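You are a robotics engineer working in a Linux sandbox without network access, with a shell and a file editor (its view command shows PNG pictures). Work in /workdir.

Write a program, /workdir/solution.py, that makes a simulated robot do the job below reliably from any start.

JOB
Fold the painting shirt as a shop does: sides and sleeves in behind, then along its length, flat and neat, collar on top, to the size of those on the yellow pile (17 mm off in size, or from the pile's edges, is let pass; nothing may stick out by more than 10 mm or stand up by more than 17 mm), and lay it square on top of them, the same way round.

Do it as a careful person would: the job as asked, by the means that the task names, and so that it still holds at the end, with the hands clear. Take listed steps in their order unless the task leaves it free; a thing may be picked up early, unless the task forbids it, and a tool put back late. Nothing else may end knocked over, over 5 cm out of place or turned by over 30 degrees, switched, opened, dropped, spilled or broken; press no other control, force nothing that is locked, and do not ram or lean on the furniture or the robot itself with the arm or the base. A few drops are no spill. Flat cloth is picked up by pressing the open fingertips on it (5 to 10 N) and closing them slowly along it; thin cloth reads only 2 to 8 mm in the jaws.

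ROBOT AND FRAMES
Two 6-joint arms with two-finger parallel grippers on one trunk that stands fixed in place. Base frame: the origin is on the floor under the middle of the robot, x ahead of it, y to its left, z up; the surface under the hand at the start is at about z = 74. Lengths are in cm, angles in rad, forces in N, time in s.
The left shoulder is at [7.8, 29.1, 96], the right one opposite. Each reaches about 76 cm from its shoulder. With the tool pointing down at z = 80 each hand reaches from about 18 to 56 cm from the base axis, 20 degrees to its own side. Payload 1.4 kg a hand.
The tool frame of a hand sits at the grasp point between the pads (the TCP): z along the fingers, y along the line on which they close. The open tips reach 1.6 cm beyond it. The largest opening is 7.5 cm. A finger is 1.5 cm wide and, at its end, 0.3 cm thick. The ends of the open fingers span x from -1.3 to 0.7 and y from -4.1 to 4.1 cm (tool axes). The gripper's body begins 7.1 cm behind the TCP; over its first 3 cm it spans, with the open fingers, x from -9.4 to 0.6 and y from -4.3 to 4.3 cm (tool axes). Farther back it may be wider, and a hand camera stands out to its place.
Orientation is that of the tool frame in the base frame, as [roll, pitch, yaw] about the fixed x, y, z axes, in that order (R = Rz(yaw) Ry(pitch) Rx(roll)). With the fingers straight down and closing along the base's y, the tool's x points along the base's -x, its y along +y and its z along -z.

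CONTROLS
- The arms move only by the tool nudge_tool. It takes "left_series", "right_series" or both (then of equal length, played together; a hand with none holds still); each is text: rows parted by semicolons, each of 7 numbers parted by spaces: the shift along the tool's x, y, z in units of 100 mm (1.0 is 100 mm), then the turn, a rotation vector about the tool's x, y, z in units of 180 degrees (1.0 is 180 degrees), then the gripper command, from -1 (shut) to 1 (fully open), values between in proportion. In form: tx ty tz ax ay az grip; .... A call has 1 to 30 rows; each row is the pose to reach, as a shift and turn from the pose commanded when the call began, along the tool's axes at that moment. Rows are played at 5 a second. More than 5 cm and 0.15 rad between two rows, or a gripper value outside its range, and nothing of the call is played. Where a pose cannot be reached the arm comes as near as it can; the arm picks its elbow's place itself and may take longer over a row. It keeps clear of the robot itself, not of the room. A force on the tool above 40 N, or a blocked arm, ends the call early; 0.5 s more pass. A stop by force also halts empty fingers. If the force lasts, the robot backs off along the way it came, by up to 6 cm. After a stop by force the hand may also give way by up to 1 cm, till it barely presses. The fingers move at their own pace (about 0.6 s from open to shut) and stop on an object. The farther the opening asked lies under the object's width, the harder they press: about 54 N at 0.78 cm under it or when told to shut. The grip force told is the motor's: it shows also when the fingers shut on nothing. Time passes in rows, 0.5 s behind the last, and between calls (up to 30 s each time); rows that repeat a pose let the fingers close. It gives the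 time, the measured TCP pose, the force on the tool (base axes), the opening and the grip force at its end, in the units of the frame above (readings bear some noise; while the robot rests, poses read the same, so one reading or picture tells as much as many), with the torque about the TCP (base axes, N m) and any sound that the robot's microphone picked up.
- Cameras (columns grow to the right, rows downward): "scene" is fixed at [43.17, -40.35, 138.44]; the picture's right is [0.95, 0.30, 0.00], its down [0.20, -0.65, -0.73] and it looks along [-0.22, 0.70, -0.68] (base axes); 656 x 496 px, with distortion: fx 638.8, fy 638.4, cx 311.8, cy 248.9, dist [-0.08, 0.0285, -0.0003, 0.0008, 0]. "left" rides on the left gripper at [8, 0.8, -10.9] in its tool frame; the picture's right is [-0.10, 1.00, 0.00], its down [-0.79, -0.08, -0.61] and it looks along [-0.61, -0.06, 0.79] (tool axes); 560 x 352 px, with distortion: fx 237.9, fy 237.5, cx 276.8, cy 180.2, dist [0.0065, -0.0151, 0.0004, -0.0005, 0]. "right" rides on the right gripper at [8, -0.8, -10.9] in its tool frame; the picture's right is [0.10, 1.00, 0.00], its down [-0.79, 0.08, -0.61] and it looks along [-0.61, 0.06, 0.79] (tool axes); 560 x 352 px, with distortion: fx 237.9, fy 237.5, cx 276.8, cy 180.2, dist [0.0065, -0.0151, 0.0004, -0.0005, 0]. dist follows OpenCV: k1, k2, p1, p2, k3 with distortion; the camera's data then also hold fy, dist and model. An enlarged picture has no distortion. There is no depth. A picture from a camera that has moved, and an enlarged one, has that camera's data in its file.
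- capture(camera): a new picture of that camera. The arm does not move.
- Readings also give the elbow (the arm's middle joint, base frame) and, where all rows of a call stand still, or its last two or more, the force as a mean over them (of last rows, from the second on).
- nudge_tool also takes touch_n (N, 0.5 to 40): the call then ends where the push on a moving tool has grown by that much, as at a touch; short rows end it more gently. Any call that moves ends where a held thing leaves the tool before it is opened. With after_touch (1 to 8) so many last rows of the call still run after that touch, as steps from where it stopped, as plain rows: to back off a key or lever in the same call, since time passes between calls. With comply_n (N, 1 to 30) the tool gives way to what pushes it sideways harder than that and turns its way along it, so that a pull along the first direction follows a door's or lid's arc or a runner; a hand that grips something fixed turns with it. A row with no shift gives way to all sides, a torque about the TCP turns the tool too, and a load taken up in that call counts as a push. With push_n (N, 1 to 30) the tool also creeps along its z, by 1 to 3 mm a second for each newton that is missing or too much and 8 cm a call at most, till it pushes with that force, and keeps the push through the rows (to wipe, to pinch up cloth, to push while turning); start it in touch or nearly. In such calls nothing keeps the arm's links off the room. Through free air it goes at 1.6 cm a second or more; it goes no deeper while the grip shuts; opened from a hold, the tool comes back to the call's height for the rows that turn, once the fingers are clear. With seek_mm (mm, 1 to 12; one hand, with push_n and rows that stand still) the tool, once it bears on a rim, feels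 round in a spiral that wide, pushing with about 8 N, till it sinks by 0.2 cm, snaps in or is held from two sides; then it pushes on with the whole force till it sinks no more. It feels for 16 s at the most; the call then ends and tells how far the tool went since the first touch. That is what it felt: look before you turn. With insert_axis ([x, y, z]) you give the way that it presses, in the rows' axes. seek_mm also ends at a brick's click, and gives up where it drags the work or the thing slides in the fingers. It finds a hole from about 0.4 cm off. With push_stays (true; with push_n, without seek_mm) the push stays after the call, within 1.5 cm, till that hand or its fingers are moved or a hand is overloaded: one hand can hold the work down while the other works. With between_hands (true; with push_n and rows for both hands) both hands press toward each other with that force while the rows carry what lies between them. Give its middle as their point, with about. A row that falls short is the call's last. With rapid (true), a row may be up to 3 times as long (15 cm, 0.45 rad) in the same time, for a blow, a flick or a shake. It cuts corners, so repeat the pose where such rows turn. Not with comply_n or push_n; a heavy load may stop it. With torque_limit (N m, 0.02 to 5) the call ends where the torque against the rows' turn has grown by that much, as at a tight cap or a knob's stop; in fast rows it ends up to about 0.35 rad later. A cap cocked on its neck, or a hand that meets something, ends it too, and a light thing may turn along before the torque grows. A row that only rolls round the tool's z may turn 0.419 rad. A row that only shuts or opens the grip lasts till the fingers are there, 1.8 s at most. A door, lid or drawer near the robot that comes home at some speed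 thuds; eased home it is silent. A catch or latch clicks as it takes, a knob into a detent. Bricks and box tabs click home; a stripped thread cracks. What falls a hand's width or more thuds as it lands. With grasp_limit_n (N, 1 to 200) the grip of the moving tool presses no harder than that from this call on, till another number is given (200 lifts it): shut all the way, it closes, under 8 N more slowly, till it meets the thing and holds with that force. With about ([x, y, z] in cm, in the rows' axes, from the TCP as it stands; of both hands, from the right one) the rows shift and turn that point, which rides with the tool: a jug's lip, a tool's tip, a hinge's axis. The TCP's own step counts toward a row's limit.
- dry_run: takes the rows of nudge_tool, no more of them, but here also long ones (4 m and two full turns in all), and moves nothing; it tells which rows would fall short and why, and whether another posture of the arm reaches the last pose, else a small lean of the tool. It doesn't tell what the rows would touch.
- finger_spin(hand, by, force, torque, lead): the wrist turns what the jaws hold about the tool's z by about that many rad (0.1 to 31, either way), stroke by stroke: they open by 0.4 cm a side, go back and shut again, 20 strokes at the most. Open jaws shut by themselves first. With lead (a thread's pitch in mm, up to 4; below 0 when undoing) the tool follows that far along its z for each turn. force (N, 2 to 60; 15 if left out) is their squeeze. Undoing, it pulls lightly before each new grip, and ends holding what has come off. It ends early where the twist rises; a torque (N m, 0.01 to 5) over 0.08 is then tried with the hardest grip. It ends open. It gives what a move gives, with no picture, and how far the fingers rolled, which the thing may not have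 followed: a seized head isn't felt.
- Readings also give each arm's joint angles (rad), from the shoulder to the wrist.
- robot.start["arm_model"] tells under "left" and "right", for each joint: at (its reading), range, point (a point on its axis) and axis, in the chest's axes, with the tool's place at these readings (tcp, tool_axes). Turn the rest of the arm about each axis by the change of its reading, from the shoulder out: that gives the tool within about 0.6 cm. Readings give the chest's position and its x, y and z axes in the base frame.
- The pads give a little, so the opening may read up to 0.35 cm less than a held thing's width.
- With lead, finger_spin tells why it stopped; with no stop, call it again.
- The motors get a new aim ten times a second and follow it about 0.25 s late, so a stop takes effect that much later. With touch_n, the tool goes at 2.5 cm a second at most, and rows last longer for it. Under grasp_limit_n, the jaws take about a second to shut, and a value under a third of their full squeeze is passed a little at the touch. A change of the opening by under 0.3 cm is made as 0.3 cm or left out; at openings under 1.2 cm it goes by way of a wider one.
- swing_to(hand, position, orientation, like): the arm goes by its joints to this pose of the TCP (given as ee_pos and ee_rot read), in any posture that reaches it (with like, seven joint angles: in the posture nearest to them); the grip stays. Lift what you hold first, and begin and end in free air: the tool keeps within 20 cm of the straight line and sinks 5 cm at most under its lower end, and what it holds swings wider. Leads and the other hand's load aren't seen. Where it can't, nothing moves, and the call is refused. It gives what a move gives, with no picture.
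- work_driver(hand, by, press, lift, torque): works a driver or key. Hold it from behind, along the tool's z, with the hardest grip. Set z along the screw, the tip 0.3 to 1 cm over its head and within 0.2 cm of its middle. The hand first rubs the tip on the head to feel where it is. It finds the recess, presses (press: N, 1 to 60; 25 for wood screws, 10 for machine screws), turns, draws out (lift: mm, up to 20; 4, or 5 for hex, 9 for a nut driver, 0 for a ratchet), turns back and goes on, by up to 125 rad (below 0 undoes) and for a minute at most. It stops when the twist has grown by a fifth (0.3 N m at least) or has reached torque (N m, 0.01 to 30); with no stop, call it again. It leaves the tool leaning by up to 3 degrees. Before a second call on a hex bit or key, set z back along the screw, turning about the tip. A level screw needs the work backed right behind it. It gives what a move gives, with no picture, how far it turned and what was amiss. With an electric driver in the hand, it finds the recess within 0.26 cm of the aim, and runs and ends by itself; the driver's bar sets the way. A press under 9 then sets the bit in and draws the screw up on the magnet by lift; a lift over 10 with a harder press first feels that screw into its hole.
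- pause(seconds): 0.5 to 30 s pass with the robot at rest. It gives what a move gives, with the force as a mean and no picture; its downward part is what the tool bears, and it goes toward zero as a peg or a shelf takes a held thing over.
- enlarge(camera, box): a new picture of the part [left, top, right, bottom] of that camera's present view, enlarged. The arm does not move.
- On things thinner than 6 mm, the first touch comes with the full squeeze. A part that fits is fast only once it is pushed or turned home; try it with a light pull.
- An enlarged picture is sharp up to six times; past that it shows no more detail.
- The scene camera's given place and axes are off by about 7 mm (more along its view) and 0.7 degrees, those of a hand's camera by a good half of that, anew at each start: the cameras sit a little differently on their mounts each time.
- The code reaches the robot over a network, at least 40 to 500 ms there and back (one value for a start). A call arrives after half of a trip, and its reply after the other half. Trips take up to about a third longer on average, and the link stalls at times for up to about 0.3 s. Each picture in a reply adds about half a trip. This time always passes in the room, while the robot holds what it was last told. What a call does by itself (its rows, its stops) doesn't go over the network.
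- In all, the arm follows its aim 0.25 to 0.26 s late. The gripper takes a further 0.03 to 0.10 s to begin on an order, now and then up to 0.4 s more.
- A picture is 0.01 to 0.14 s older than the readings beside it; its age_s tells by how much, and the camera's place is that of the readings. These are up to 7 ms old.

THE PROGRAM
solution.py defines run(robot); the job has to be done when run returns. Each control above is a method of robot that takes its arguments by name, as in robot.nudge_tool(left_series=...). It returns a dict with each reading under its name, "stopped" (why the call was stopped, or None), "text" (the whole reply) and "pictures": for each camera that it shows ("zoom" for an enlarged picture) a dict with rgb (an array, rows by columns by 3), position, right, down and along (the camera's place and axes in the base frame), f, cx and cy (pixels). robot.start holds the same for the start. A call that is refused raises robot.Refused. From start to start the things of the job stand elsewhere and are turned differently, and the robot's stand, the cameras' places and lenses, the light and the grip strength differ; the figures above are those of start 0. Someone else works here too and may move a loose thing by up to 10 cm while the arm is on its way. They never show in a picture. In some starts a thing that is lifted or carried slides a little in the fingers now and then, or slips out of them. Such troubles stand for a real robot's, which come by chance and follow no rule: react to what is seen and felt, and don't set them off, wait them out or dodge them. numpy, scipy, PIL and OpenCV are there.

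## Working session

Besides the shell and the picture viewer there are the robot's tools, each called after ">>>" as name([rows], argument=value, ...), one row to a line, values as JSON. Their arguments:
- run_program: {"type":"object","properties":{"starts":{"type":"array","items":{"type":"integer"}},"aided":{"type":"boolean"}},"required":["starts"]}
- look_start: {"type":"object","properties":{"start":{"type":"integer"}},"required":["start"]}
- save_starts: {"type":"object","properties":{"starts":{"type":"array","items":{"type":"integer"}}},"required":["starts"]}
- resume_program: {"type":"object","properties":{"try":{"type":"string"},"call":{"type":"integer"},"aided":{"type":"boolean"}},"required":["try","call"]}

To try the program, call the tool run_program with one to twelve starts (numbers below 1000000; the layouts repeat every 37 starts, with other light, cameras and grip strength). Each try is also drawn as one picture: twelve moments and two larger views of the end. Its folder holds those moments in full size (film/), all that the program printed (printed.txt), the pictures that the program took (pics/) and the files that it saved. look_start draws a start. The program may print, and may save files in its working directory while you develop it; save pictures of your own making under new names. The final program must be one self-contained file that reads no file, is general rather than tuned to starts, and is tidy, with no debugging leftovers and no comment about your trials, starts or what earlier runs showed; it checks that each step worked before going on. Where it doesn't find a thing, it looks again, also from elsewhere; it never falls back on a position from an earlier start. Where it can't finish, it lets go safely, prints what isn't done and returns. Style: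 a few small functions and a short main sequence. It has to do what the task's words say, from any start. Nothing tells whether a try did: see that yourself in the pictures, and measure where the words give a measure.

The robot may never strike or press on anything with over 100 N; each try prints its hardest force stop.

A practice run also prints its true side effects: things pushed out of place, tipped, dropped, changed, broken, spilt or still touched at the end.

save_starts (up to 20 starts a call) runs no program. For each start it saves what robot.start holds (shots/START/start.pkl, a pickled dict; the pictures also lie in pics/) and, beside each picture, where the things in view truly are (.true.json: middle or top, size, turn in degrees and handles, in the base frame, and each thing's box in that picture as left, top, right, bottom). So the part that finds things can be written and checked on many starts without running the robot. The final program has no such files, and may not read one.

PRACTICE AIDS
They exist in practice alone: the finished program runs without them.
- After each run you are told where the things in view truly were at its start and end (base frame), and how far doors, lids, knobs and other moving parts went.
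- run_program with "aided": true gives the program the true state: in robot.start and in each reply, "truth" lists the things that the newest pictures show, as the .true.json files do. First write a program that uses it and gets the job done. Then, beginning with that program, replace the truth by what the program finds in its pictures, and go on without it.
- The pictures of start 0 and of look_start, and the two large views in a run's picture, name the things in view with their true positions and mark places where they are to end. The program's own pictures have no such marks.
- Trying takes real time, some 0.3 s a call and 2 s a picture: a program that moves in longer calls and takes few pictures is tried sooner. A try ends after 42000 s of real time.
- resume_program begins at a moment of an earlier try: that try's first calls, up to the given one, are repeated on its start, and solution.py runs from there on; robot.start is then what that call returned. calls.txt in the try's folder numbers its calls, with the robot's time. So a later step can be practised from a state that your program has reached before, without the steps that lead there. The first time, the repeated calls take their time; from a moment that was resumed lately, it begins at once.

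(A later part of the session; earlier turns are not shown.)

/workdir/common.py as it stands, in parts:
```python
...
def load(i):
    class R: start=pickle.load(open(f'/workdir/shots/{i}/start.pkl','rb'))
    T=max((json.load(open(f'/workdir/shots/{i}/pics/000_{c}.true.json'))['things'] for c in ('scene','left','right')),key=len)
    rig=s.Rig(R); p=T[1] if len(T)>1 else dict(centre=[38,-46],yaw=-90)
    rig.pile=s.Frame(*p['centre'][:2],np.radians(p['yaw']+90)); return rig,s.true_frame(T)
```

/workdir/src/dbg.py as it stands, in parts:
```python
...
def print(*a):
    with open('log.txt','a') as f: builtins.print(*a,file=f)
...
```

```bash
cd /workdir; cat src/see.py src/job.py src/e1.py src/dbg.py
```

```text
# ----------------------------------------------------------------- finding

def look(rig, arm, postures):
    views = [View(rig, arm) for joints in postures if travel(rig, arm, joints)]
    park(rig)
    return views


def look_down(rig, arms, target, bearings):
    set_opening(rig, arms, OPEN)
    views = [view for arm in arms
             for view in look(rig, arm, [arm.solve_top_view(target, bearing, 50) for bearing in bearings])]
    if not views:
        raise Failed("no camera could be brought over the table")
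    keep(rig, views, target)  #DEBUG
    rig.scene = scene_masks(rig)
    return views


def rough_place(points, outline):
    """The frame in which this outline meets the most edge points."""
    size = 200
    cells = np.round(points[:, :2] + [40, 100]).astype(int)
    cells = cells[((cells >= 0) & (cells < size)).all(1)]
    empty = np.ones((size, size), bool)
    empty[cells[:, 0], cells[:, 1]] = False
    near = np.exp(-(ndi.distance_transform_edt(empty) / 2.0) ** 2).astype(np.float32)
    best = []
    for angle in np.arange(-180, 180, 4) * DEGREE:
        corners = outline @ turn(UP * angle)[:2, :2].T + 50
        stencil = cv2.polylines(np.zeros((101, 101), np.float32),
                                [np.int32(corners[:, ::-1].round())], True, 1.0)
        score = cv2.filter2D(near, -1, stencil / stencil.sum(), borderType=cv2.BORDER_CONSTANT)
        x, y = np.unravel_index(score.argmax(), score.shape)
        best.append((score.max(), x - 40.0, y - 100.0, angle))
    return Frame(*max(best)[1:])


def outline_miss(sights, camera, frame):
    """How far each line of sight misses the spread shirt's outline, in hand-camera pixels."""
    points = on_plane(sights, camera, CLOTH)
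    return outside(frame.local(points), OUTLINE) * 240 / np.linalg.norm(points - camera[0], axis=1)


def calibrate(rig, views, shirt):
    """Fit the spread shirt's place and the errors of both arms; also gives the median miss."""
    def view_term(view):
        sights = thin(view.edges[abs(outline_miss(view.edges, view.camera(), shirt)) < 40], 60)
        return lambda x: outline_miss(sights, view.camera(x[3:27] + np.r_[x[27:], np.zeros(18)]), Frame(*x[:3]))

    def tip_term(arm):
        sights = fingertip_sights([view.picture for view in views if view.arm is arm])

        def miss(x):
            seen = (np.array([[0.3, -3.9, 0], [0.3, 3.9, 0]]) - arm.eye - x[:3]) @ turn(x[3:]) @ arm.view
            return 240 * (seen[:, :2] / seen[:, 2:] - sights[:, :2]).ravel()
        return miss

    own = {arm: 3 + 24 * i + np.arange(24) for i, arm in enumerate(rig.arms)}
    terms = [(np.r_[0:3, own[view.arm], 51 + 6 * i:57 + 6 * i], view_term(view)) for i, view in enumerate(views)]
    terms += [(own[arm][12:18], tip_term(arm)) for arm in rig.arms]
    play = np.tile(DEGREE * np.array([0.17, 0.12, 0.17, 0.27, 0.18, 0.25]), len(views))
    x = robust_fit(terms, np.r_[shirt.values(), USUAL_ERRORS, USUAL_ERRORS, 0 * play],
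                   np.r_[50, 50, 1, ERROR_SPREAD, ERROR_SPREAD, play], (20, 10, 5, 3, 2, 1.5, 1.5))
    for arm in rig.arms:
        arm.errors = x[own[arm]]
        print(arm.name, ((arm.errors - USUAL_ERRORS) / ERROR_SPREAD).round(1).tolist())  #DEBUG
    print("miss", np.round([np.median(abs(f(x[i]))) for i, f in terms], 1).tolist(), np.std(x[51:] / play).round(2))  #DEBUG
    return Frame(*x[:3]), np.median(abs(np.concatenate([term(x[index]) for index, term in terms])))


def find_shirt(rig):
    """Look at the spread shirt from many postures, which also tells the errors of both arms."""
    points = [on_plane(edge_sights(p), given_pose(p), CLOTH) for p in rig.robot.start["pictures"].values()]
    shirt = rough_place(np.concatenate(points), OUTLINE)
    park(rig)
    for _ in range(3):
        middle, views = shirt.at(23, 0), []
        for arm in rig.arms:
            views += look(rig, arm, [arm.solve_view(middle + [-back, out * arm.side, up], middle, roll)
                                     for back, out, up, roll in OUTLOOKS])
        if min(sum(view.arm is arm and len(view.edges) > 100 for view in views) for arm in rig.arms) >= 5:
            shirt, miss = calibrate(rig, views, shirt)
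            if miss < 1.5:
                return shirt
        views = look_down(rig, rig.arms, np.array([42.0, 0.0, TABLE]), (0.0, np.pi / 2))
        shirt = rough_place(edge_points(views, CLOTH), OUTLINE)
    raise Failed("the spread shirt was not found")


def fit_pile(views, top, layers):
    """The place of the pile's top shirt, near top, and how far the outline misses."""
    heights = LAYERS[:layers]
    eyes = eye_point(views, heights[-1] + 0.5, top.origin)
    close = outside(top.local(edge_points(views, heights[-1])), FOLDED) < 4
    if eyes is None or close.sum() < 100:
        return top, np.inf
    points = [edge_points(views, height)[close] for height in heights]

    def places(x):
        return [Frame(*x[:3]).moved(*offset) for offset in x[3:].reshape(-1, 3)] + [Frame(*x[:3])]

    def edge_miss(x):
        return np.min([outside(place.local(p), FOLDED) for place, p in zip(places(x), points)], axis=0)

    def eye_miss(x):
        return np.tile(Frame(*x).local(eyes) - FOLDED_EYES, 30)

    x = robust_fit([(np.arange(3 * layers), edge_miss), (np.arange(3), eye_miss)],
                   np.r_[top.values(), [0, 0, 0] * (layers - 1)],
                   np.r_[5, 5, 0.3, [0.25, 0.25, 0.015] * (layers - 1)], (3, 2, 1, 1, 0.5, 0.5))
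    return Frame(*x[:3]), np.minimum(abs(edge_miss(x)), 1.5).mean()


def nearer_arm(rig, point):
    return rig.left if point[1] > 0 else rig.right


def find_pile(rig, shirt):
    """Look for the pile where it is expected, then round the table. With no shirt, that lies on it."""
    layers = 2 if shirt else 3
    for spot in ([rig.pile.origin] if rig.pile else []) + list(PILE_SEARCH):
        for _ in range(3):
            views = look_down(rig, [nearer_arm(rig, spot)], spot + 4 * UP, (0.7, -0.7))
            points = edge_points(views, LAYERS[layers - 1])
            if shirt:
                points = points[outside(shirt.place.local(edge_points(views, CLOTH)), shirt.outline()) > 2]
            x, y, angle = rough_place(points, FOLDED).values()
            angles = angle % (np.pi / 2) + np.arange(-2, 2) * np.pi / 2
            if not shirt:
                angles = [max(angles, key=lambda angle: np.cos(angle - rig.pile.angle))]
            pile, miss = min((fit_pile(views, Frame(x, y, angle), layers) for angle in angles), key=lambda fit: fit[1])
            report_pile(rig, pile, miss)  #DEBUG
            if miss > 0.9:
                break
            spot, last = pile.origin, spot
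            if np.linalg.norm(spot - last) < 4:
                rig.pile = pile
                return views
    raise Failed("the pile was not found")


class Shirt:
    """Where the shirt lies (origin in the middle of the hem), and how far in its sides are folded."""

    def __init__(self, place, folds):
        self.place, self.folds = place, folds

    def outline(self):
        def half(fold):
            if fold is None:
                return HALF
            return np.r_[[(0, fold[0]), (44.2 - 0.395 * (fold[1] - 6.4), fold[1])], HALF[5:]]
        return np.r_[half(self.folds.get(1)), (half(self.folds.get(-1))[:-1] * [1, -1])[::-1]]


def fit_shirt(views, points, guess):
    """The shirt, folded like guess, that best meets these edge points, and how far it misses."""
    def shirt(x):
        return Shirt(Frame(*x[:3]), dict(zip(guess.folds, x[3:].reshape(-1, 2))))

    def edge_miss(x):
        return outside(shirt(x).place.local(points), shirt(x).outline())

    def eye_miss(x):
        return np.tile(Frame(*x).local(eyes) - EYES, 100)

    x = np.r_[guess.place.values(), np.ravel(list(guess.folds.values()))]
    points = points[edge_miss(x) < 6]
    eyes = eye_point(views, CLOTH + 0.4 * len(guess.folds), guess.place.at(*EYES))
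    if eyes is None or len(points) < 100:
        return guess, np.inf
    x = robust_fit([(np.arange(len(x)), edge_miss), (np.arange(3), eye_miss)], x,
                   np.r_[5, 5, 0.2, [2] * (len(x) - 3)], (4, 3, 2, 1, 1, 0.5, 0.5))
    print('folds', x[:2].round(1), np.degrees(x[2]).round(1), list(guess.folds), x[3:].round(1), 'eyes', Frame(*x[:3]).local(eyes).round(1), np.percentile(edge_miss(x), [2, 25, 75, 98]).round(1))  #DEBUG
    return shirt(x), np.minimum(abs(edge_miss(x)), 3).mean()


def measure_shirt(rig, expected):
    """Look at the shirt from above; if it is not where it was expected, look again where it is."""
    for _ in range(3):
        views = look_down(rig, rig.arms, expected.place.at(22, 0), (expected.place.angle + np.pi / 2,))
        points = edge_points(views, CLOTH + 0.2 * len(expected.folds))
        points = points[outside(rig.pile.local(edge_points(views, LAYERS[0])), FOLDED) > 4]
        shirt, miss = fit_shirt(views, points, expected)
        if miss < 0.9:
            return shirt
        expected = Shirt(rough_place(points, expected.outline()), expected.folds)
    raise Failed("the shirt does not lie flat")


# ----------------------------------------------------------------- folding

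def crease_line(place, side, crease):
    """The line that lies so far from the shirt's middle at its hem and at its shoulder."""
    return place.moved(21.3, side * np.mean(crease), side * (crease[1] - crease[0]) / 42)


def side_holds(rig):
    return [{rig.left: (a, 0), rig.right: (-a, 0)} for a in (18.5, -18.5)]


def first_side(rig, shirt):
    """The side away from the pile, unless the hands reach the other one much better."""
    def effort(side):
        crease = crease_line(shirt.place, side, V['c1'])
        return holds(rig, line(crease.origin, crease.angle), side_holds(rig))[0][2] + 1.5 * (side * rig.pile.origin[1] > 0)
    return min((1, -1), key=effort)


def work_place(place, side):
    """Where the first fold lays the shirt down, so that both hands reach it well afterwards."""
    middle, angle = place.at(21.5, 0), np.clip(place.angle, 0.17, 0.26)
    x = max(middle[0] - 4, min(middle[0], 43))
    goal = Frame(x, 9 - 2 * side + 0.8 * (x - 43), angle).moved(-21.5, 0)
    drag = min(side * (goal.at(a, 0) - place.at(a, 0))[1] for a in (0, 43))
    return Frame(goal.origin[0], goal.origin[1] + side * max(0, -drag), angle)


def carry(rig, path):
    """Carry the pinched cloth along the path; if it leaves a hand, lay it back the way it came."""
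    try:
        follow(rig, path[1:])
        print('held', [(a.width, (a.pose()[0] - a.true(a.aim)[0]).round(1).tolist()) for a in rig.arms])  #DEBUG
        check_hold(rig)
    except Failed:
        reached = np.argmin([sum(np.linalg.norm(postures[arm] - arm.joints) for arm in postures) for postures in path])
        follow(rig, path[max(reached, 1):0:-1])
        raise


def tuck_side(rig, start, end, side):
    """Lift the shirt by a crease, so that the side hangs down, and lay it over that side."""
    drag, t, k, h, b = V['drag'], V['st'], V['slope'], V['high'], V['back']
    keys = [line(place.at(-back, -side * inward, height - 13 * slope), place.angle, -side * tilt, slope, taut)
            for place, inward, back, height, tilt, slope, taut in (
        (start, 0, 0, 0, 0, 0, 0), (start, 2, 0, 5, 0, 0, t), (start, 11, 0, h - 2, 0, k, t), (end, 16, b, h, 0, k, t), (end, 15.5, b, 14.5, 0, k, t),
        (end, 4, 0, 3.3, 0.14, 0, t), (end, -drag, 0, 1.2, 0.2, 0, t), (end, -drag - 2, 0, 4, 0.2, 0, t), (end, -drag - 2, 0, 10, 0.1, 0, 0))]
    rows = between(keys, [2, 4, 2 + int(np.linalg.norm((keys[3] - keys[2])[:3]) / 4), 1, 6, 3, 2, 2])
    path = plan(rig, rows, side_holds(rig))
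    pinch(rig, path[0], 4, 8, 0.15)
    carry(rig, path[:-4])
    follow(rig, path[-5:], 2.5)


def fold_side(rig, shirt, side, crease):
    for _ in range(3):
        goal = shirt.place if shirt.folds else work_place(shirt.place, side)
        if attempt(rig, tuck_side, crease_line(shirt.place, side, crease), crease_line(goal, side, crease), side):
            return measure_shirt(rig, Shirt(goal.moved(0, side * 4.5), {**shirt.folds, side: np.array(crease)}))
        shirt = measure_shirt(rig, shirt)
        find_pile(rig, shirt)
    raise Failed("a side could not be folded in")


def drape_path(rig, shirt):
    """From across the narrow shirt's middle, up until it hangs double, and back down over the pile."""
    left, right = shirt.folds[1], shirt.folds[-1]
    crease = shirt.place.moved(V['a'], (left.mean() - right.mean()) / 2, (np.diff(left) - np.diff(right))[0] / 86)
    half = V['half']
    pile, end = rig.pile.moved(0, V['left']), V['end']
    keys = [line(crease.origin, crease.angle - np.pi / 2)]
    keys += [line(place.at(a, 0, height), place.angle - np.pi / 2, tilt, taut=V['taut']) for place, a, height, tilt in (
        (crease, 0.8, 4, 0), (crease, 6, 22, 0), (crease, 6, V['lift'], 0), (pile, V['far'], V['lift'], 0),
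        (pile, V['far'] - .5, V['down'], 0), (pile, end + 6, 9.7, 0.2), (pile, end, 6.2, 0.4), (pile, end - 1, 9.2, 0.3),
        (pile, end + 1, 14.2, 0.1))]
    path = plan(rig, between(keys, [2, 5, 2, 9, 3, 6, 3, 2, 2]), [{rig.left: (-half, 0.9), rig.right: (half, -0.6)}])
    return path[:19], path[18:31], path[30:]


def drape(rig, shirt):
    """Fold the shirt along its length by lifting it, and lay it on the pile, the collar first."""
    lift, lay, finish = drape_path(rig, shirt)
    pinch(rig, lift[0], V['w'], V['F'], 0.45)
    carry(rig, lift)
    snap(rig, 'hang', ('scene',))  #DEBUG
    expected = rig.pile.at(*FOLDED_EYES)
    eyes = eye_point([View(rig, rig.right)], LAYERS[1] + 0.5, expected, 13)
    print('pile eyes', eyes is not None and (rig.pile.local(eyes) - FOLDED_EYES).round(1))  #DEBUG
    if eyes is not None and np.linalg.norm((eyes - expected)[:2]) > 3.5:
        rig.pile = rig.pile.moved(*rig.pile.local(eyes) - FOLDED_EYES)
        lift, lay, finish = drape_path(rig, shirt)
    follow(rig, lay)
    print('held', [(a.width, (a.pose()[0] - a.true(a.aim)[0]).round(1).tolist()) for a in rig.arms])  #DEBUG
    follow(rig, finish, V['open'])


def fold_onto_pile(rig, shirt):
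    for _ in range(3):
        slide_pile(rig, shirt, within_reach(rig.pile), 2.9)
        TAG[0] = 'N'; save(rig, shirt=(shirt.place.values(), shirt.folds)); TAG[0] = 'C'  #DEBUG
        if attempt(rig, drape, shirt):
            return
        shirt = measure_shirt(rig, shirt)
        find_pile(rig, shirt)
    raise Failed("the shirt could not be laid on the pile")


def pat(rig, spots):
    """Press the folded shirt flat with the open fingertips, spot by spot."""
    arm = nearer_arm(rig, rig.pile.origin)
    path = plan(rig, [line(rig.pile.at(a, b, 5), rig.pile.angle) for a, b in spots], [{arm: (0, 0)}], level=True)
    approach(rig, {arm: arm.true(path[0][arm])}, path[0], 5)
    rows = []
    for touch in path:
        above, near, down = shifted(touch, 5.5 * UP), shifted(touch, 1.5 * UP), {arm: arm.pressing(touch[arm], V['pc'])}
        rows += [above, above, near, touch, down, down, near, above, above]
    follow(rig, rows + [shifted(path[-1], 11 * UP)], 5)


# ---------------------------------------------------------------- the pile

def within_reach(pile):
    """A place to which the pile can be slid sideways, and where both hands reach it."""
    x, y = pile.origin[:2]
    if y > np.clip(8 - x, -29, -23) and pile.angle > -5 * DEGREE:
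        return pile
    way = max(-25 - y, 3)
    wanted = np.clip(1.5 * DEGREE * (x - 30) - 0.3 * pile.angle + 5 * DEGREE, 0, 25 * DEGREE)
    swing = np.clip(wanted - pile.angle, -2.2 * DEGREE * way, 2.2 * DEGREE * way)
    x -= way * np.tan(pile.angle + swing / 2)
    return Frame(np.clip(36, x - 0.25 * way, x + 0.6 * way), y + way, pile.angle + swing)


def push_pile(rig, goal):
    """Push the pile's lowest shirt to goal with the open fingers, along an arc."""
    now, arm = rig.pile, nearer_arm(rig, rig.pile.origin)
    way = goal.origin - now.origin
    length = np.linalg.norm(way)
    swing = np.clip(goal.angle - now.angle, -2.7 * DEGREE * length, 2.7 * DEGREE * length)
    face = min(range(4), key=lambda face: way @ heading(now.angle + swing / 2 + face * np.pi / 2))
    edge = 10.0 if face % 2 else 12.0

    def row(share, gap, height):
        middle = now.origin + share * way + share * (1 - share) * swing / 2 * np.cross(way, UP)
        place = Frame(*middle[:2], now.angle + share * swing + face * np.pi / 2)
        return line(place.at(edge + gap, 0, height), place.angle)

    rows = [row(0, 3.5, 9), row(0, 3.5, 4), row(0, 3.5, 1.1), row(0, 1.5, 1.1),
            *[row(share, 0, 1) for share in np.linspace(0, 1, 2 + int(length / 1.2))],
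            row(1, 0, 1), row(1, 3, 1), row(1, 4, 6), row(1, 4, 14)]
    rig.pile = None
    try:
        path = plan(rig, rows, [{arm: (0, -0.25)}])
        approach(rig, {arm: arm.true(path[0][arm])}, path[0], OPEN)
        follow(rig, path[:2], OPEN)
        if disturbed(rig):
            raise Failed("something was moved")
        for first in range(2, len(path), 3):
            sag = (arm.true(arm.aim)[0] - arm.pose()[0]) * UP
            follow(rig, [shifted(postures, sag) for postures in path[first:first + 3]], OPEN)
    finally:
        rig.pile = goal


def slide_pile(rig, shirt, goal, tolerance):
    """Push the pile and look where it has got to, until it is near enough to goal."""
    for _ in range(4):
        if np.linalg.norm(goal.origin - rig.pile.origin) < tolerance:
            return
        print('push to', fmt(goal.values()))  #DEBUG
        attempt(rig, push_pile, goal)
        find_pile(rig, shirt)
    raise Failed("the pile could not be slid to its place")
V={}
BASE=dict(c1=(10,9.4),c2=(8.9,8.3),drag=2.5,a=21.5,half=4.2,end=-8.8,lift=27.5,far=11,down=25.5,taut=.7,w=7.3,pc=5,F=10,left=.5,open=3,sh=5.3,sf=0)
A=dict(c1=(10.6,9.3),c2=(9.6,8.1)); B=dict(half=4.8); C=dict(far=9,down=24); S=dict(sh=4.9,sf=2); T=dict(sh=6)
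VAR={4:{},20:S,22:T,23:{},31:A,32:{**A,**S},34:{**A,**T},6:B,8:{**B,**S},9:C,14:{**C,**S},3:{**B,**T}}
def check(rig,tag):
    TAG[0]=tag; look_down(rig,[rig.right],rig.pile.at(0,0,5),(.7,-.7)); report_shirt(slabs(TRUTH[0])[1])
def run(robot):
    robot=spy(robot); rig=Rig(robot); V.update(BASE); V.update(VAR.get(layout(robot),{})); print(VAR.get(layout(robot))); t=time.time()
    try:
        TAG[0]='P'; shirt=Shirt(find_shirt(rig),{}); print('shirt err',fmt(true_frame(robot.start['truth']).way_to(shirt.place)))
        find_pile(rig,shirt); home=rig.pile; save(rig)
        side=first_side(rig,shirt)
        TAG[0]='A'; shirt=fold_side(rig,shirt,side,V['c1']); report_shirt(shirt.place)
        TAG[0]='B'; shirt=fold_side(rig,shirt,-side,V['c2']); report_shirt(shirt.place)
        TAG[0]='N'; fold_onto_pile(rig,shirt); check(rig,'C'); save(rig)
        attempt(rig,pat,[(5,4.8),(5,-4.8),(0,-4.8),(0,4.8),(-5,4.8),(-5,-4.8),(-9.7,-4.8),(-9.7,4.8)]); check(rig,'E')
        attempt(rig,stroke,(4,3),(0,1.5),np.pi/2,V['sh'],V['sf']); check(rig,'S')
        attempt(rig,stroke,(-3,0),(1.5,0),0,V['sh'],V['sf']); check(rig,'T')
        attempt(rig,stroke,(-7,0),(-1.5,0),0,V['sh'],V['sf']); check(rig,'U')
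        TAG[0]='D'; slide_pile(rig,None,home,2.9)
    except (Failed,robot.Refused) as e: print('FAIL',e)
    print('real',time.time()-t)


import pickle, time, builtins
def true_frame(truth):
    s=[t for t in truth if t['name']=='painting shirt'][0]
    c=np.array(s['own_corners']); hm=(c[0]+c[1])/2; v=c[3]-c[2]+c[0]-c[1]
    return Frame(hm[0],hm[1],np.arctan2(-v[0],v[1]))
LAY=[(44.9,9.9),(42.0,-0.6),(46.4,-3.0),(43.5,-10.2),(51.6,15.1),(52.3,-6.6),(46.9,5.5),(44.4,13.0),(47.2,1.3),(44.8,6.5),(43.8,2.5),(46.8,12.1),(42.5,4.7),(49.1,2.1),(47.1,0.0),(46.0,-1.4),(46.9,1.8),(46.2,0.1),(52.3,10.9),(50.9,6.9),(42.2,13.9),(50.7,8.5),(45.9,0.9),(43.9,2.6),(47.0,6.8),(43.1,6.0),(43.3,2.0),(46.9,2.2),(43.6,4.6),(43.9,6.9),(43.3,-2.7),(46.0,4.4),(45.7,1.2),(47.6,-4.3),(43.5,11.2),(52.8,6.2),(50.1,7.1)]
def layout(robot):
    s=[t for t in robot.start['truth'] if t['name']=='painting shirt'][0]
    return int(np.linalg.norm(np.array(LAY)-s['centre'][:2],axis=1).argmin())
def print(*a):
    with open('log.txt','a') as f: builtins.print(*a,file=f)
TAG=['P']; TRUTH=[[]]
def spy(robot):
    class R:
        def __getattr__(s,k): return getattr(robot,k)
        def capture(s,**k):
            r=robot.capture(**k)
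            if k['camera']!='scene': TRUTH[0]=r.get('truth',[])
            return r
    return R()
def slabs(T):
    return [Frame(*t['centre'][:2],np.radians(t['yaw']+90)) for t in sorted([t for t in T if t['name'].startswith('folded')],key=lambda t:t['centre'][2])]
def fmt(v): return '(%.1f %.1f %.0f)'%(v[0],v[1],np.degrees(v[2]))
def snap(rig,tag,cams=('scene','left','right')):
    for c in cams: cv2.imwrite('s_%s_%s.png'%(tag,c),rig.robot.capture(camera=c)['pictures'][c]['rgb'][...,::-1])
def keep(rig,views,target,tag=None):
    for v in views: v.picture['target']=target; v.picture['truth']=TRUTH[0]
    pickle.dump([(v.camera(),v.picture) for v in views],open('views_%s.pkl'%(tag or TAG[0]),'wb'))
def report_pile(rig,p,miss):
    T=slabs(TRUTH[0]); print('pile',TAG[0],fmt(p.values()),'miss %.2f'%miss,'err',T and fmt(T[-1].way_to(p)),'lower',len(T)>1 and fmt(T[1].way_to(T[0])))
def report_shirt(F):
    for t in TRUTH[0]:
        if t['name']=='painting shirt': print(TAG[0],'corners',F.local(np.array(t['own_corners']+[t['neck']])).round(1).tolist(),'top',t['top_z'])
def save(rig,**k):
    pickle.dump(dict(arms=[vars(a) for a in rig.arms],pile=rig.pile.values(),**k),open('state_%s.pkl'%TAG[0],'wb')); print(TAG[0],'ends at',rig.t)
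def resume_rig(robot):
    rig=Rig.__new__(Rig); rig.robot=robot; st=pickle.loads(STATE); rig.arms=[]
    for d in st['arms']:
        a=Arm.__new__(Arm); vars(a).update(d); a.read(robot.start); rig.arms.append(a)
    rig.left,rig.right=rig.arms; rig.t=0; rig.pile=Frame(*st['pile'])
    return rig,st
def sides(rig,F,tag,z=9.5):
    o=[]
    for a,b in ((rig.left,-np.pi/2),(rig.right,np.pi/2)):
        P,m=min((first_postures(rig,{a:(0,l,0)},line(F.at(0,a.side*19,z),F.angle+b)) for l in (1.15,)),key=lambda f:f[1])
        up=reach(rig,{a:(a.true(P[a])[0]+14*UP,a.true(P[a])[1])},P)[0]
        if m<1.5 and travel(rig,a,up[a]):
            follow(rig,[P],OPEN); v=View(rig,a); o.append((v.camera(),v.picture)); follow(rig,[up],OPEN); park(rig)
    pickle.dump((o,F.values()),open('side_%s.pkl'%tag,'wb'))
```

```bash
cd /workdir; cat build.py ed.py mock.py fin.py cor.py tops.sh crop.py raw.py; ls runs | tail -30; ls
```

```text
"build.py parts... [state.pkl]: joins src parts into solution.py"
import sys,pickle,json,numpy as np
out=''
for p in sys.argv[1:]:
    if p.endswith('.pkl'): out+='\nSTATE=%r\n'%open(p,'rb').read()
    elif '=' in p: out+='\n'+p+'\n'
    else: out+=open(f'/workdir/src/{p}.py').read()
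open('/workdir/solution.py','w').write(out)
def sub(p,a,b):
    p='/workdir/src/%s.py'%p; t=open(p).read(); assert t.count(a)==1,(p,a,t.count(a)); open(p,'w').write(t.replace(a,b))
def cut(p,a,z,b):
    p='/workdir/src/%s.py'%p; t=open(p).read(); i=t.index(a); j=t.index(z,i) if z else len(t); open(p,'w').write(t[:i]+b+t[j:])
"kinematic stand-in: checks that plans exist and rows are legal"
import solution as s, pickle, json, numpy as np, sys, os
class Mock:
    class Refused(Exception): pass
    def __init__(m,i):
        m.start=pickle.load(open(f'/workdir/shots/{i}/start.pkl','rb'))
        m.start['truth']=max((json.load(open(f'/workdir/shots/{i}/pics/000_{c}.true.json'))['things'] for c in ('scene','left','right')),key=len); m.t=0
        if len(m.start['truth'])<3: m.start['truth']+=[dict(name='folded',centre=[38,-46,z],yaw=-90) for z in (75,77)]
        s.TRUTH[0]=m.start['truth']; PILE[0]=s.slabs(m.start['truth'])[0]
    def swing_to(m,**k): m.t+=2; return dict(stopped=None,text='',t=m.t)
    def nudge_tool(m,**k):
        for n,v in k.items():
            if 'series' in n:
                r=np.array([[0]*7]+[[float(x) for x in row.split()] for row in v.split(';')]); R=s.Rotation.from_rotvec(r[:,3:6]*np.pi)
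                assert np.linalg.norm(np.diff(r[:,:3],axis=0),axis=1).max()<.5 and (R[1:]*R[:-1].inv()).magnitude().max()<.15 and abs(r[:,6]).max()<=1 and len(r)<=31
        m.t+=len(r)*.2+.5
        return dict(stopped=None,text='',t=m.t)
PILE=[0]
def take(rig,reply,moved):
    rig.t=reply['t']
    for a in rig.arms:
        a.joints=a.aim; a.force=np.array([0,0,max(0,20*(74.1-a.pose()[0][2]))]); a.width=max(a.opening,.6)
s.Rig.take=take
for k in 'snap keep save report_shirt report_pile'.split(): setattr(s,k,lambda *a,**k:None)
s.View=lambda rig,arm:1; s.check=s.sides=s.eye_point=s.scene_masks=s.disturbed=lambda *a:None
def fs(rig):
    S=s.true_frame(rig.robot.start['truth']); s.park(rig); m=S.at(23,0)
    for a in rig.arms: s.look(rig,a,[a.solve_view(m+[-b,o*a.side,u],m,r) for b,o,u,r in s.OUTLOOKS])
    return S
def fp(rig,shirt):
    s.look_down(rig,[rig.right],PILE[0].origin+4*s.UP,(.7,-.7)); rig.pile=PILE[0]
def ms(rig,e): s.look_down(rig,rig.arms,e.place.at(22,0),(e.place.angle+1.57,)); return e
pp=s.push_pile
def push(rig,goal): pp(rig,goal); PILE[0]=goal
s.find_shirt=fs; s.find_pile=fp; s.measure_shirt=ms; s.push_pile=push
def pr(*a):
    if a[0]=='plan': print('%.1f/%.1f@%d'%a[2:5]+(' g%.0f'%a[7] if a[7] is not False else ''),end=' | ')
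    elif str(a[0]) in ('FAIL','Drawing back:','push to','travel via') or str(a[0]).startswith('Not'): print(*a,end=' | ')
s.print=pr
if __name__=='__main__':
    for i in (map(int,sys.argv[1:]) if len(sys.argv)>1 else s.VAR): print('\n',i,end=' '); s.run(Mock(i))
"fin.py RUN TAG [cols] [k]: rectified views of the shirt on the pile, with its sizes"
import sys,glob,pickle,cv2,numpy as np,re
import solution as s
from scipy import ndimage as ndi
def rect(cam,p,F,z,k,h):
    eye,view=cam; a,b=np.meshgrid(-np.arange(-h,h,1/k),-np.arange(-h+1,h-1,1/k),indexing='ij')
    X=F.origin+a[...,None]*F.u+b[...,None]*F.v; X[...,2]=z
    Y=(X-eye)@view; n=Y[...,:2]/np.maximum(Y[...,2:],1e-3); r=np.minimum((n*n).sum(-1),3); d=p['dist']; n=n*(1+d[0]*r+d[1]*r*r)[...,None]
    return cv2.remap(p['rgb'][...,::-1].copy(),np.float32(n[...,0]*p['f']+p['cx']),np.float32(n[...,1]*p['fy']+p['cy']),cv2.INTER_CUBIC)
if __name__=='__main__':
    A=sys.argv; ims=[]; cols=int(A[3]) if len(A)>3 else 6; k=float(A[4]) if len(A)>4 else 9; h=15
    for f in sorted(glob.glob(f'/workdir/runs/{A[1]}_*/views_{A[2]}.pkl')):
        V=pickle.load(open(f,'rb')); d=f.rsplit('/',1)[0]; F=s.Frame(*pickle.load(open(d+'/state_N.pkl','rb'))['pile'])
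        R=[rect(c,p,F,79.3,k,h) for c,p in V]; im=R[0].copy(); hole=ndi.binary_dilation(im.sum(2)==0,iterations=4); im[hole]=R[-1][hole]
        cv2.rectangle(im,(int((h-1-9.45)*k),int((h-11.45)*k)),(int((h-1+9.45)*k),int((h+11.45)*k)),(0,0,255)); cv2.rectangle(im,(int((h-1-11.15)*k),int((h-13.15)*k)),(int((h-1+11.15)*k),int((h+13.15)*k)),(255,255,255))
        m=s.colours(dict(rgb=im[...,::-1]))[0]; m=ndi.binary_fill_holes(m); l=ndi.label(m)[0]; m=ndi.binary_erosion(l==l[int(h*k),int(h*k)])
        T=[t for t in V[0][1]['truth'] if t['name']=='painting shirt']; top=T[0]['top_z']-78.2 if T else 0
        cv2.putText(im,'%s W%.1f L%.1f H%.1f'%(d.split('start')[-1],m.any(0).sum()/k,m.any(1).sum()/k,top),(2,12),0,.45,(0,0,0),1); ims.append(im)
    ims+=[ims[0]*0]*(-len(ims)%cols)
    cv2.imwrite('/workdir/pics/C.png',np.vstack([np.hstack(ims[i:i+cols]) for i in range(0,len(ims),cols)]))
"cor.py RUN TAG: true corners of the packet in the true top slab's frame"
import sys,glob,pickle,numpy as np, solution as s
from itertools import chain
allv=[]
for f in sorted(glob.glob(f'/workdir/runs/{sys.argv[1]}_*/views_{sys.argv[2]}.pkl')):
    T=pickle.load(open(f,'rb'))[0][1]['truth']; t=[t for t in T if t['name']=='painting shirt'][0]
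    p=max([t for t in T if t['name'].startswith('folded')],key=lambda t:t['centre'][2]); F=s.Frame(*p['centre'][:2],np.radians(p['yaw']+90))
    c=F.local(np.array(t['corners'])); c=c[np.argsort(np.arctan2(c[:,1],c[:,0]))][[3,0,2,1]]; o=F.local(np.array(t['own_corners']+[t['neck']]))
    v=np.r_[c.ravel(),o.ravel(),t['top_z']-78.2]; allv.append(v)
    fm=lambda v:'fold %5.1f %4.1f %5.1f %5.1f | top %4.1f %4.1f %4.1f %5.1f | hem %3.0f %3.0f %3.0f %3.0f | sl %2.0f %2.0f %2.0f %2.0f | n %4.1f %4.1f | H %.1f'%tuple(v)
    print('%3s'%f.split('/')[-2].split('start')[1],fm(v),open(f.rsplit('/',1)[0]+'/log.txt').readline().strip().replace("'",'').replace(' ','')[:50])
print('avg',fm(np.mean(allv,0))); print(' sd',fm(np.std(allv,0)))
for d in runs/$1_*; do echo -n "${d##*start} $(head -1 $d/log.txt | tr -d "{}' ") "; grep -E "corners" $d/log.txt | sed -E 's/ corners.*top//' | tr '\n' ' '; grep "^folds" $d/log.txt | tail -1 | sed -E 's/folds \[[^]]*\] [-0-9.]+ //; s/ eyes.*//' | tr '\n' ' '; grep "^shut" $d/log.txt | tail -1 | sed -E 's/\[[^]]*\]//g; s/shut [0-9.]+//' | tr '\n' ' '; grep FAIL $d/log.txt | cut -c1-150 | tr '\n' ' '; echo; done
"crop.py RUN TAG [cols] [view index] [z] [k]: top views round the cloth, one per start"
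import sys,glob,pickle,cv2,numpy as np
A=sys.argv; run,tag=A[1:3]; cols=int(A[3]) if len(A)>3 else 6; ims=[]
for f in sorted(glob.glob(f'/workdir/runs/{run}_start*/views_{tag}.pkl')):
    (eye,view),p=pickle.load(open(f,'rb'))[int(A[4]) if len(A)>4 else -1]; t=f.split('_')[-1][:-4]; big=t[0] in 'AB'
    m=p['target']; z=float(A[5]) if len(A)>5 and float(A[5]) else m[2]+.5; hx,hy,k=(26,16,7.5) if big else (16,16,11)
    if len(A)>6: k=float(A[6])
    a,b=np.meshgrid(m[0]-np.arange(-hx,hx,1/k),m[1]-np.arange(-hy,hy,1/k),indexing='ij')
    Y=(np.stack([a,b,a*0+z],-1)-eye)@view; n=Y[...,:2]/np.maximum(Y[...,2:],1e-3); r=np.minimum((n*n).sum(-1),3); d=p['dist']; n=n*(1+d[0]*r+d[1]*r*r)[...,None]
    im=cv2.remap(p['rgb'][...,::-1].copy(),np.float32(n[...,0]*p['f']+p['cx']),np.float32(n[...,1]*p['fy']+p['cy']),cv2.INTER_CUBIC)
    cv2.putText(im,f.split('/')[-2]+' '+t,(4,14),0,.5,(0,0,255),1); ims.append(im)
ims+=[ims[0]*0]*(-len(ims)%cols)
cv2.imwrite('/workdir/pics/%s.png'%tag[0],np.vstack([np.hstack(ims[i:i+cols]) for i in range(0,len(ims),cols)]))
"raw.py k RUN_startN:TAG[:view]...: rectified views of the shirt on the table"
import sys,pickle,cv2,numpy as np
ims=[]; k=float(sys.argv[1])
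for a in sys.argv[2:]:
    d,tag,*i=a.split(':'); (eye,view),p=pickle.load(open(f'runs/{d}/views_{tag}.pkl','rb'))[int(i[0]) if i else -1]; m=p['target']
    x,y=np.meshgrid(m[0]-np.arange(-26,26,1/k),m[1]-np.arange(-15,15,1/k),indexing='ij')
    Y=(np.stack([x,y,x*0+74.6],-1)-eye)@view; n=Y[...,:2]/np.maximum(Y[...,2:],1e-3); r=np.minimum((n*n).sum(-1),3); D=p['dist']; n=n*(1+D[0]*r+D[1]*r*r)[...,None]
    im=cv2.remap(p['rgb'][...,::-1].copy(),np.float32(n[...,0]*p['f']+p['cx']),np.float32(n[...,1]*p['fy']+p['cy']),cv2.INTER_CUBIC)
    g=im[...,2].astype(np.float32); im=np.clip(im*(np.clip(g/np.percentile(g,85),.7,1.1)**2.5)[...,None],0,255).astype(np.uint8)
    cv2.putText(im,a,(4,14),0,.45,(255,255,255),1); ims.append(im)
cv2.imwrite('pics/m.png',np.hstack(ims))
022_start32
022_start34
022_start4
022_start6
022_start8
022_start9
023_start14
023_start20
023_start22
023_start23
023_start3
023_start31
023_start32
023_start34
023_start4
023_start6
023_start8
023_start9
024_start40
024_start41
024_start43
024_start45
024_start46
024_start51
024_start57
024_start59
024_start60
024_start68
024_start69
024_start71
build.py
common.py
cor.py
crop.py
dif.py
ed.py
fin.py
kin.py
m1.txt
m2.txt
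mkstate32.py
mkviews.py
mock.py
mont.py
old
pics
raw.py
runs
shots
side.py
solution.py
src
start0
summ.py
t1.py
t2.py
t4.py
t5.py
t6.py
t7.py
t8.py
tops.sh
vis.py
```

View /workdir/start0/pics/000_scene.png

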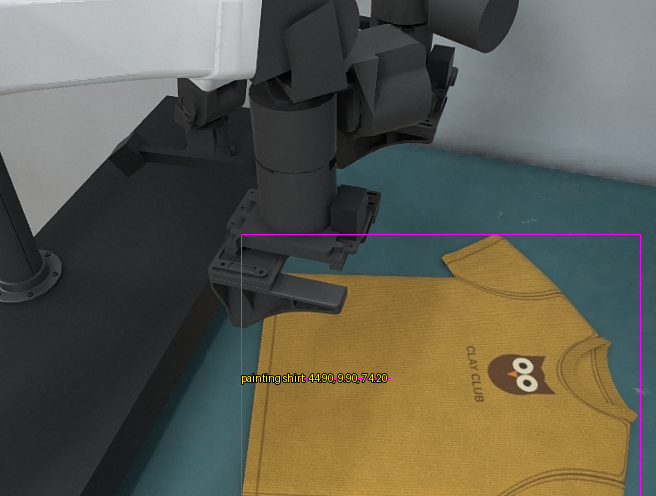

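```bash
cd /workdir; export OMP_NUM_THREADS=1; python fin.py 024 E 6 9; python cor.py 024 E; bash tops.sh 024; python - <<'E'
import pickle
T=pickle.load(open('runs/024_start40/views_E.pkl','rb'))[0][1]['truth']
for t in T: print(t)
E
```

```text
 40 fold -11.9  8.4 -10.9  -8.7 | top  8.2 10.6  9.7  -8.3 | hem   6   9   8  -4 | sl  3  5  2 -1 | n 10.0  0.7 | H 3.2 {half:4.8,sh:6}
 41 fold -10.9  7.2 -11.1  -7.4 | top  9.3  8.5  9.2  -8.2 | hem   7   3   7 -10 | sl  1  1  3 -3 | n  9.5 -0.2 | H 3.7 {}
 43 fold -13.2  8.8 -13.0  -9.8 | top  5.5  9.1  5.6 -12.0 | hem   6   7   6  -8 | sl  2  2 -0 -2 | n  7.7 -2.3 | H 2.8 {half:4.8}
 45 fold -11.9  8.5 -10.9  -9.4 | top  7.4 10.3  9.6  -8.1 | hem   8   5  10  -6 | sl  1  4  2 -2 | n  9.5 -0.4 | H 2.7 {half:4.8,sh:4.9,sf:2}
 51 fold -11.8  6.8 -11.4  -8.0 | top  9.4  8.6 10.1  -7.4 | hem   6   3   6  -3 | sl  3  7  3 -3 | n 10.0  0.8 | H 3.4 {far:9,down:24,sh:4.9,sf:2}
 57 fold -11.7  7.9 -10.5  -9.0 | top  8.6 10.0  7.9  -9.5 | hem   8   3   9  -6 | sl  3 -2  2 -4 | n  9.7  1.0 | H 2.7 {sh:4.9,sf:2}
 59 fold -11.9  7.4 -10.0  -8.8 | top  7.8  9.8 10.2  -7.8 | hem   8   7   9  -5 | sl  2  5  3 -2 | n  9.8 -0.8 | H 3.2 {sh:6}
 68 fold -11.2  8.6 -11.1  -9.8 | top  8.0  9.9  8.7 -10.8 | hem   7   9   8  -7 | sl  3  4  3 -2 | n 10.1 -2.0 | H 2.9 {c1:(10.6,9.3),c2:(9.6,8.1)}
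 69 fold -11.0  8.5 -11.4  -8.7 | top  8.4  8.7  9.5  -9.1 | hem   8   5   8  -4 | sl  2  4  2 -1 | n  9.4 -1.1 | H 3.0 {c1:(10.6,9.3),c2:(9.6,8.1),sh:4.9,sf:2}
 71 fold -11.5  9.9 -10.9  -9.6 | top  5.8 13.5  8.4 -11.1 | hem   5  12   5 -13 | sl  3  2  2 -1 | n  9.9 -1.3 | H 3.4 {c1:(10.6,9.3),c2:(9.6,8.1),sh:6}
avg fold -11.7  8.2 -11.1  -8.9 | top  7.8  9.9  8.9  -9.2 | hem   7   6   8  -7 | sl  2  3  2 -2 | n  9.5 -0.6 | H 3.1
 sd fold   0.6  0.9   0.7   0.7 | top  1.2  1.4  1.3   1.5 | hem   1   3   1   3 | sl  1  2  1  1 | n  0.7  1.1 | H 0.3
40 half:4.8,sh:6 A 76.1 B 76.3 C 82.7 E 81.4 S 81.4 T 81.5 U 81.6 [1, -1] [10.2  8.7  8.8  8.5]  left 0.66  right 0.70  
41  A 76.5 B 77.1 C 82.3 E 81.9 S 81.8 T 81.9 U 81.6 [-1, 1] [ 8.2  7.  10.3  7.5]  left 0.69  right 0.70  
43 half:4.8 A 76.1 B 76.1 C 81.9 E 81.0 S 81.1 T 81.1 U 81.2 [1, -1] [10.3  9.6  9.9  7.7]  left 0.65  right 0.68  
45 half:4.8,sh:4.9,sf:2 A 76.0 B 76.3 C 81.4 E 80.9 S 80.9 T 81.0 U 81.0 [1, -1] [9.4 9.5 9.5 7.5]  left 0.64  right 0.67  
46 far:9,down:24 A 76.2 B 76.5 [1, -1] [ 8.5  8.7 10.1  7.6]  left 0.26  right 0.33  FAIL the pile could not be slid to its place 
51 far:9,down:24,sh:4.9,sf:2 A 76.1 B 76.6 C 82.4 E 81.6 S 81.6 T 81.7 U 81.7 [1, -1] [7.5 8.  9.7 7.7]  left 0.62  right 0.77  
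57 sh:4.9,sf:2 A 76.2 B 76.5 C 81.7 E 80.9 S 80.9 T 81.0 U 80.9 [-1, 1] [8.3 9.1 9.7 7.5]  left 0.70  right 0.66  
59 sh:6 A 76.3 B 77.0 C 82.2 E 81.4 S 81.4 T 81.4 U 81.3 [1, -1] [10.6  8.9  8.6  6. ]  left 0.70  right 0.64  
60  A 76.1 B 76.5 [1, -1] [8.9 8.5 9.7 7.8]  left 0.39  right 0.40  FAIL the pile could not be slid to its place 
68 c1:(10.6,9.3),c2:(9.6,8.1) A 76.3 B 76.1 C 82.5 E 81.1 S 81.2 T 81.1 U 81.1 [1, -1] [11.1  8.8 10.6  7.6]  left 0.59  right 0.77  
69 c1:(10.6,9.3),c2:(9.6,8.1),sh:4.9,sf:2 A 76.1 B 76.3 C 82.4 E 81.2 S 81.2 T 81.4 U 81.3 [1, -1] [10.9  8.7  8.4  8.1]  left 0.86  right 0.73  
71 c1:(10.6,9.3),c2:(9.6,8.1),sh:6 A 76.3 B 76.0 C 81.7 E 81.6 S 81.6 T 81.6 U 81.5 [1, -1] [11.   8.8 11.8  8.2]  left 0.58  right 0.67  
{'name': 'painting shirt', 'centre': [34.7, -25.6, 79.2], 'corners': [[22.6, -22.1, 79.4], [29.4, -37.8, 79.6], [48.7, -30.4, 78.9], [40.8, -13.1, 78.3]], 'top_z': 81.4, 'own_corners': [[39.3, -14.9, 78.1], [45.7, -27.2, 78.3], [38.1, -19.8, 79.9], [38.9, -25.9, 78.7]], 'lies_open': 0.3, 'neck': [45.9, -21.8, 78.3]}
{'name': 'folded painting shirt', 'centre': [36.7, -25.9, 77.1], 'size': [18.9, 22.9, 2.1], 'yaw': -70.0, 'tilt': 0, 'foot_top_z': [76.1, 78.2]}
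{'name': 'folded painting shirt', 'centre': [37.6, -25.3, 75.0], 'size': [18.9, 22.9, 2.1], 'yaw': -70.0, 'tilt': 0, 'foot_top_z': [73.8, 76.2]}
```

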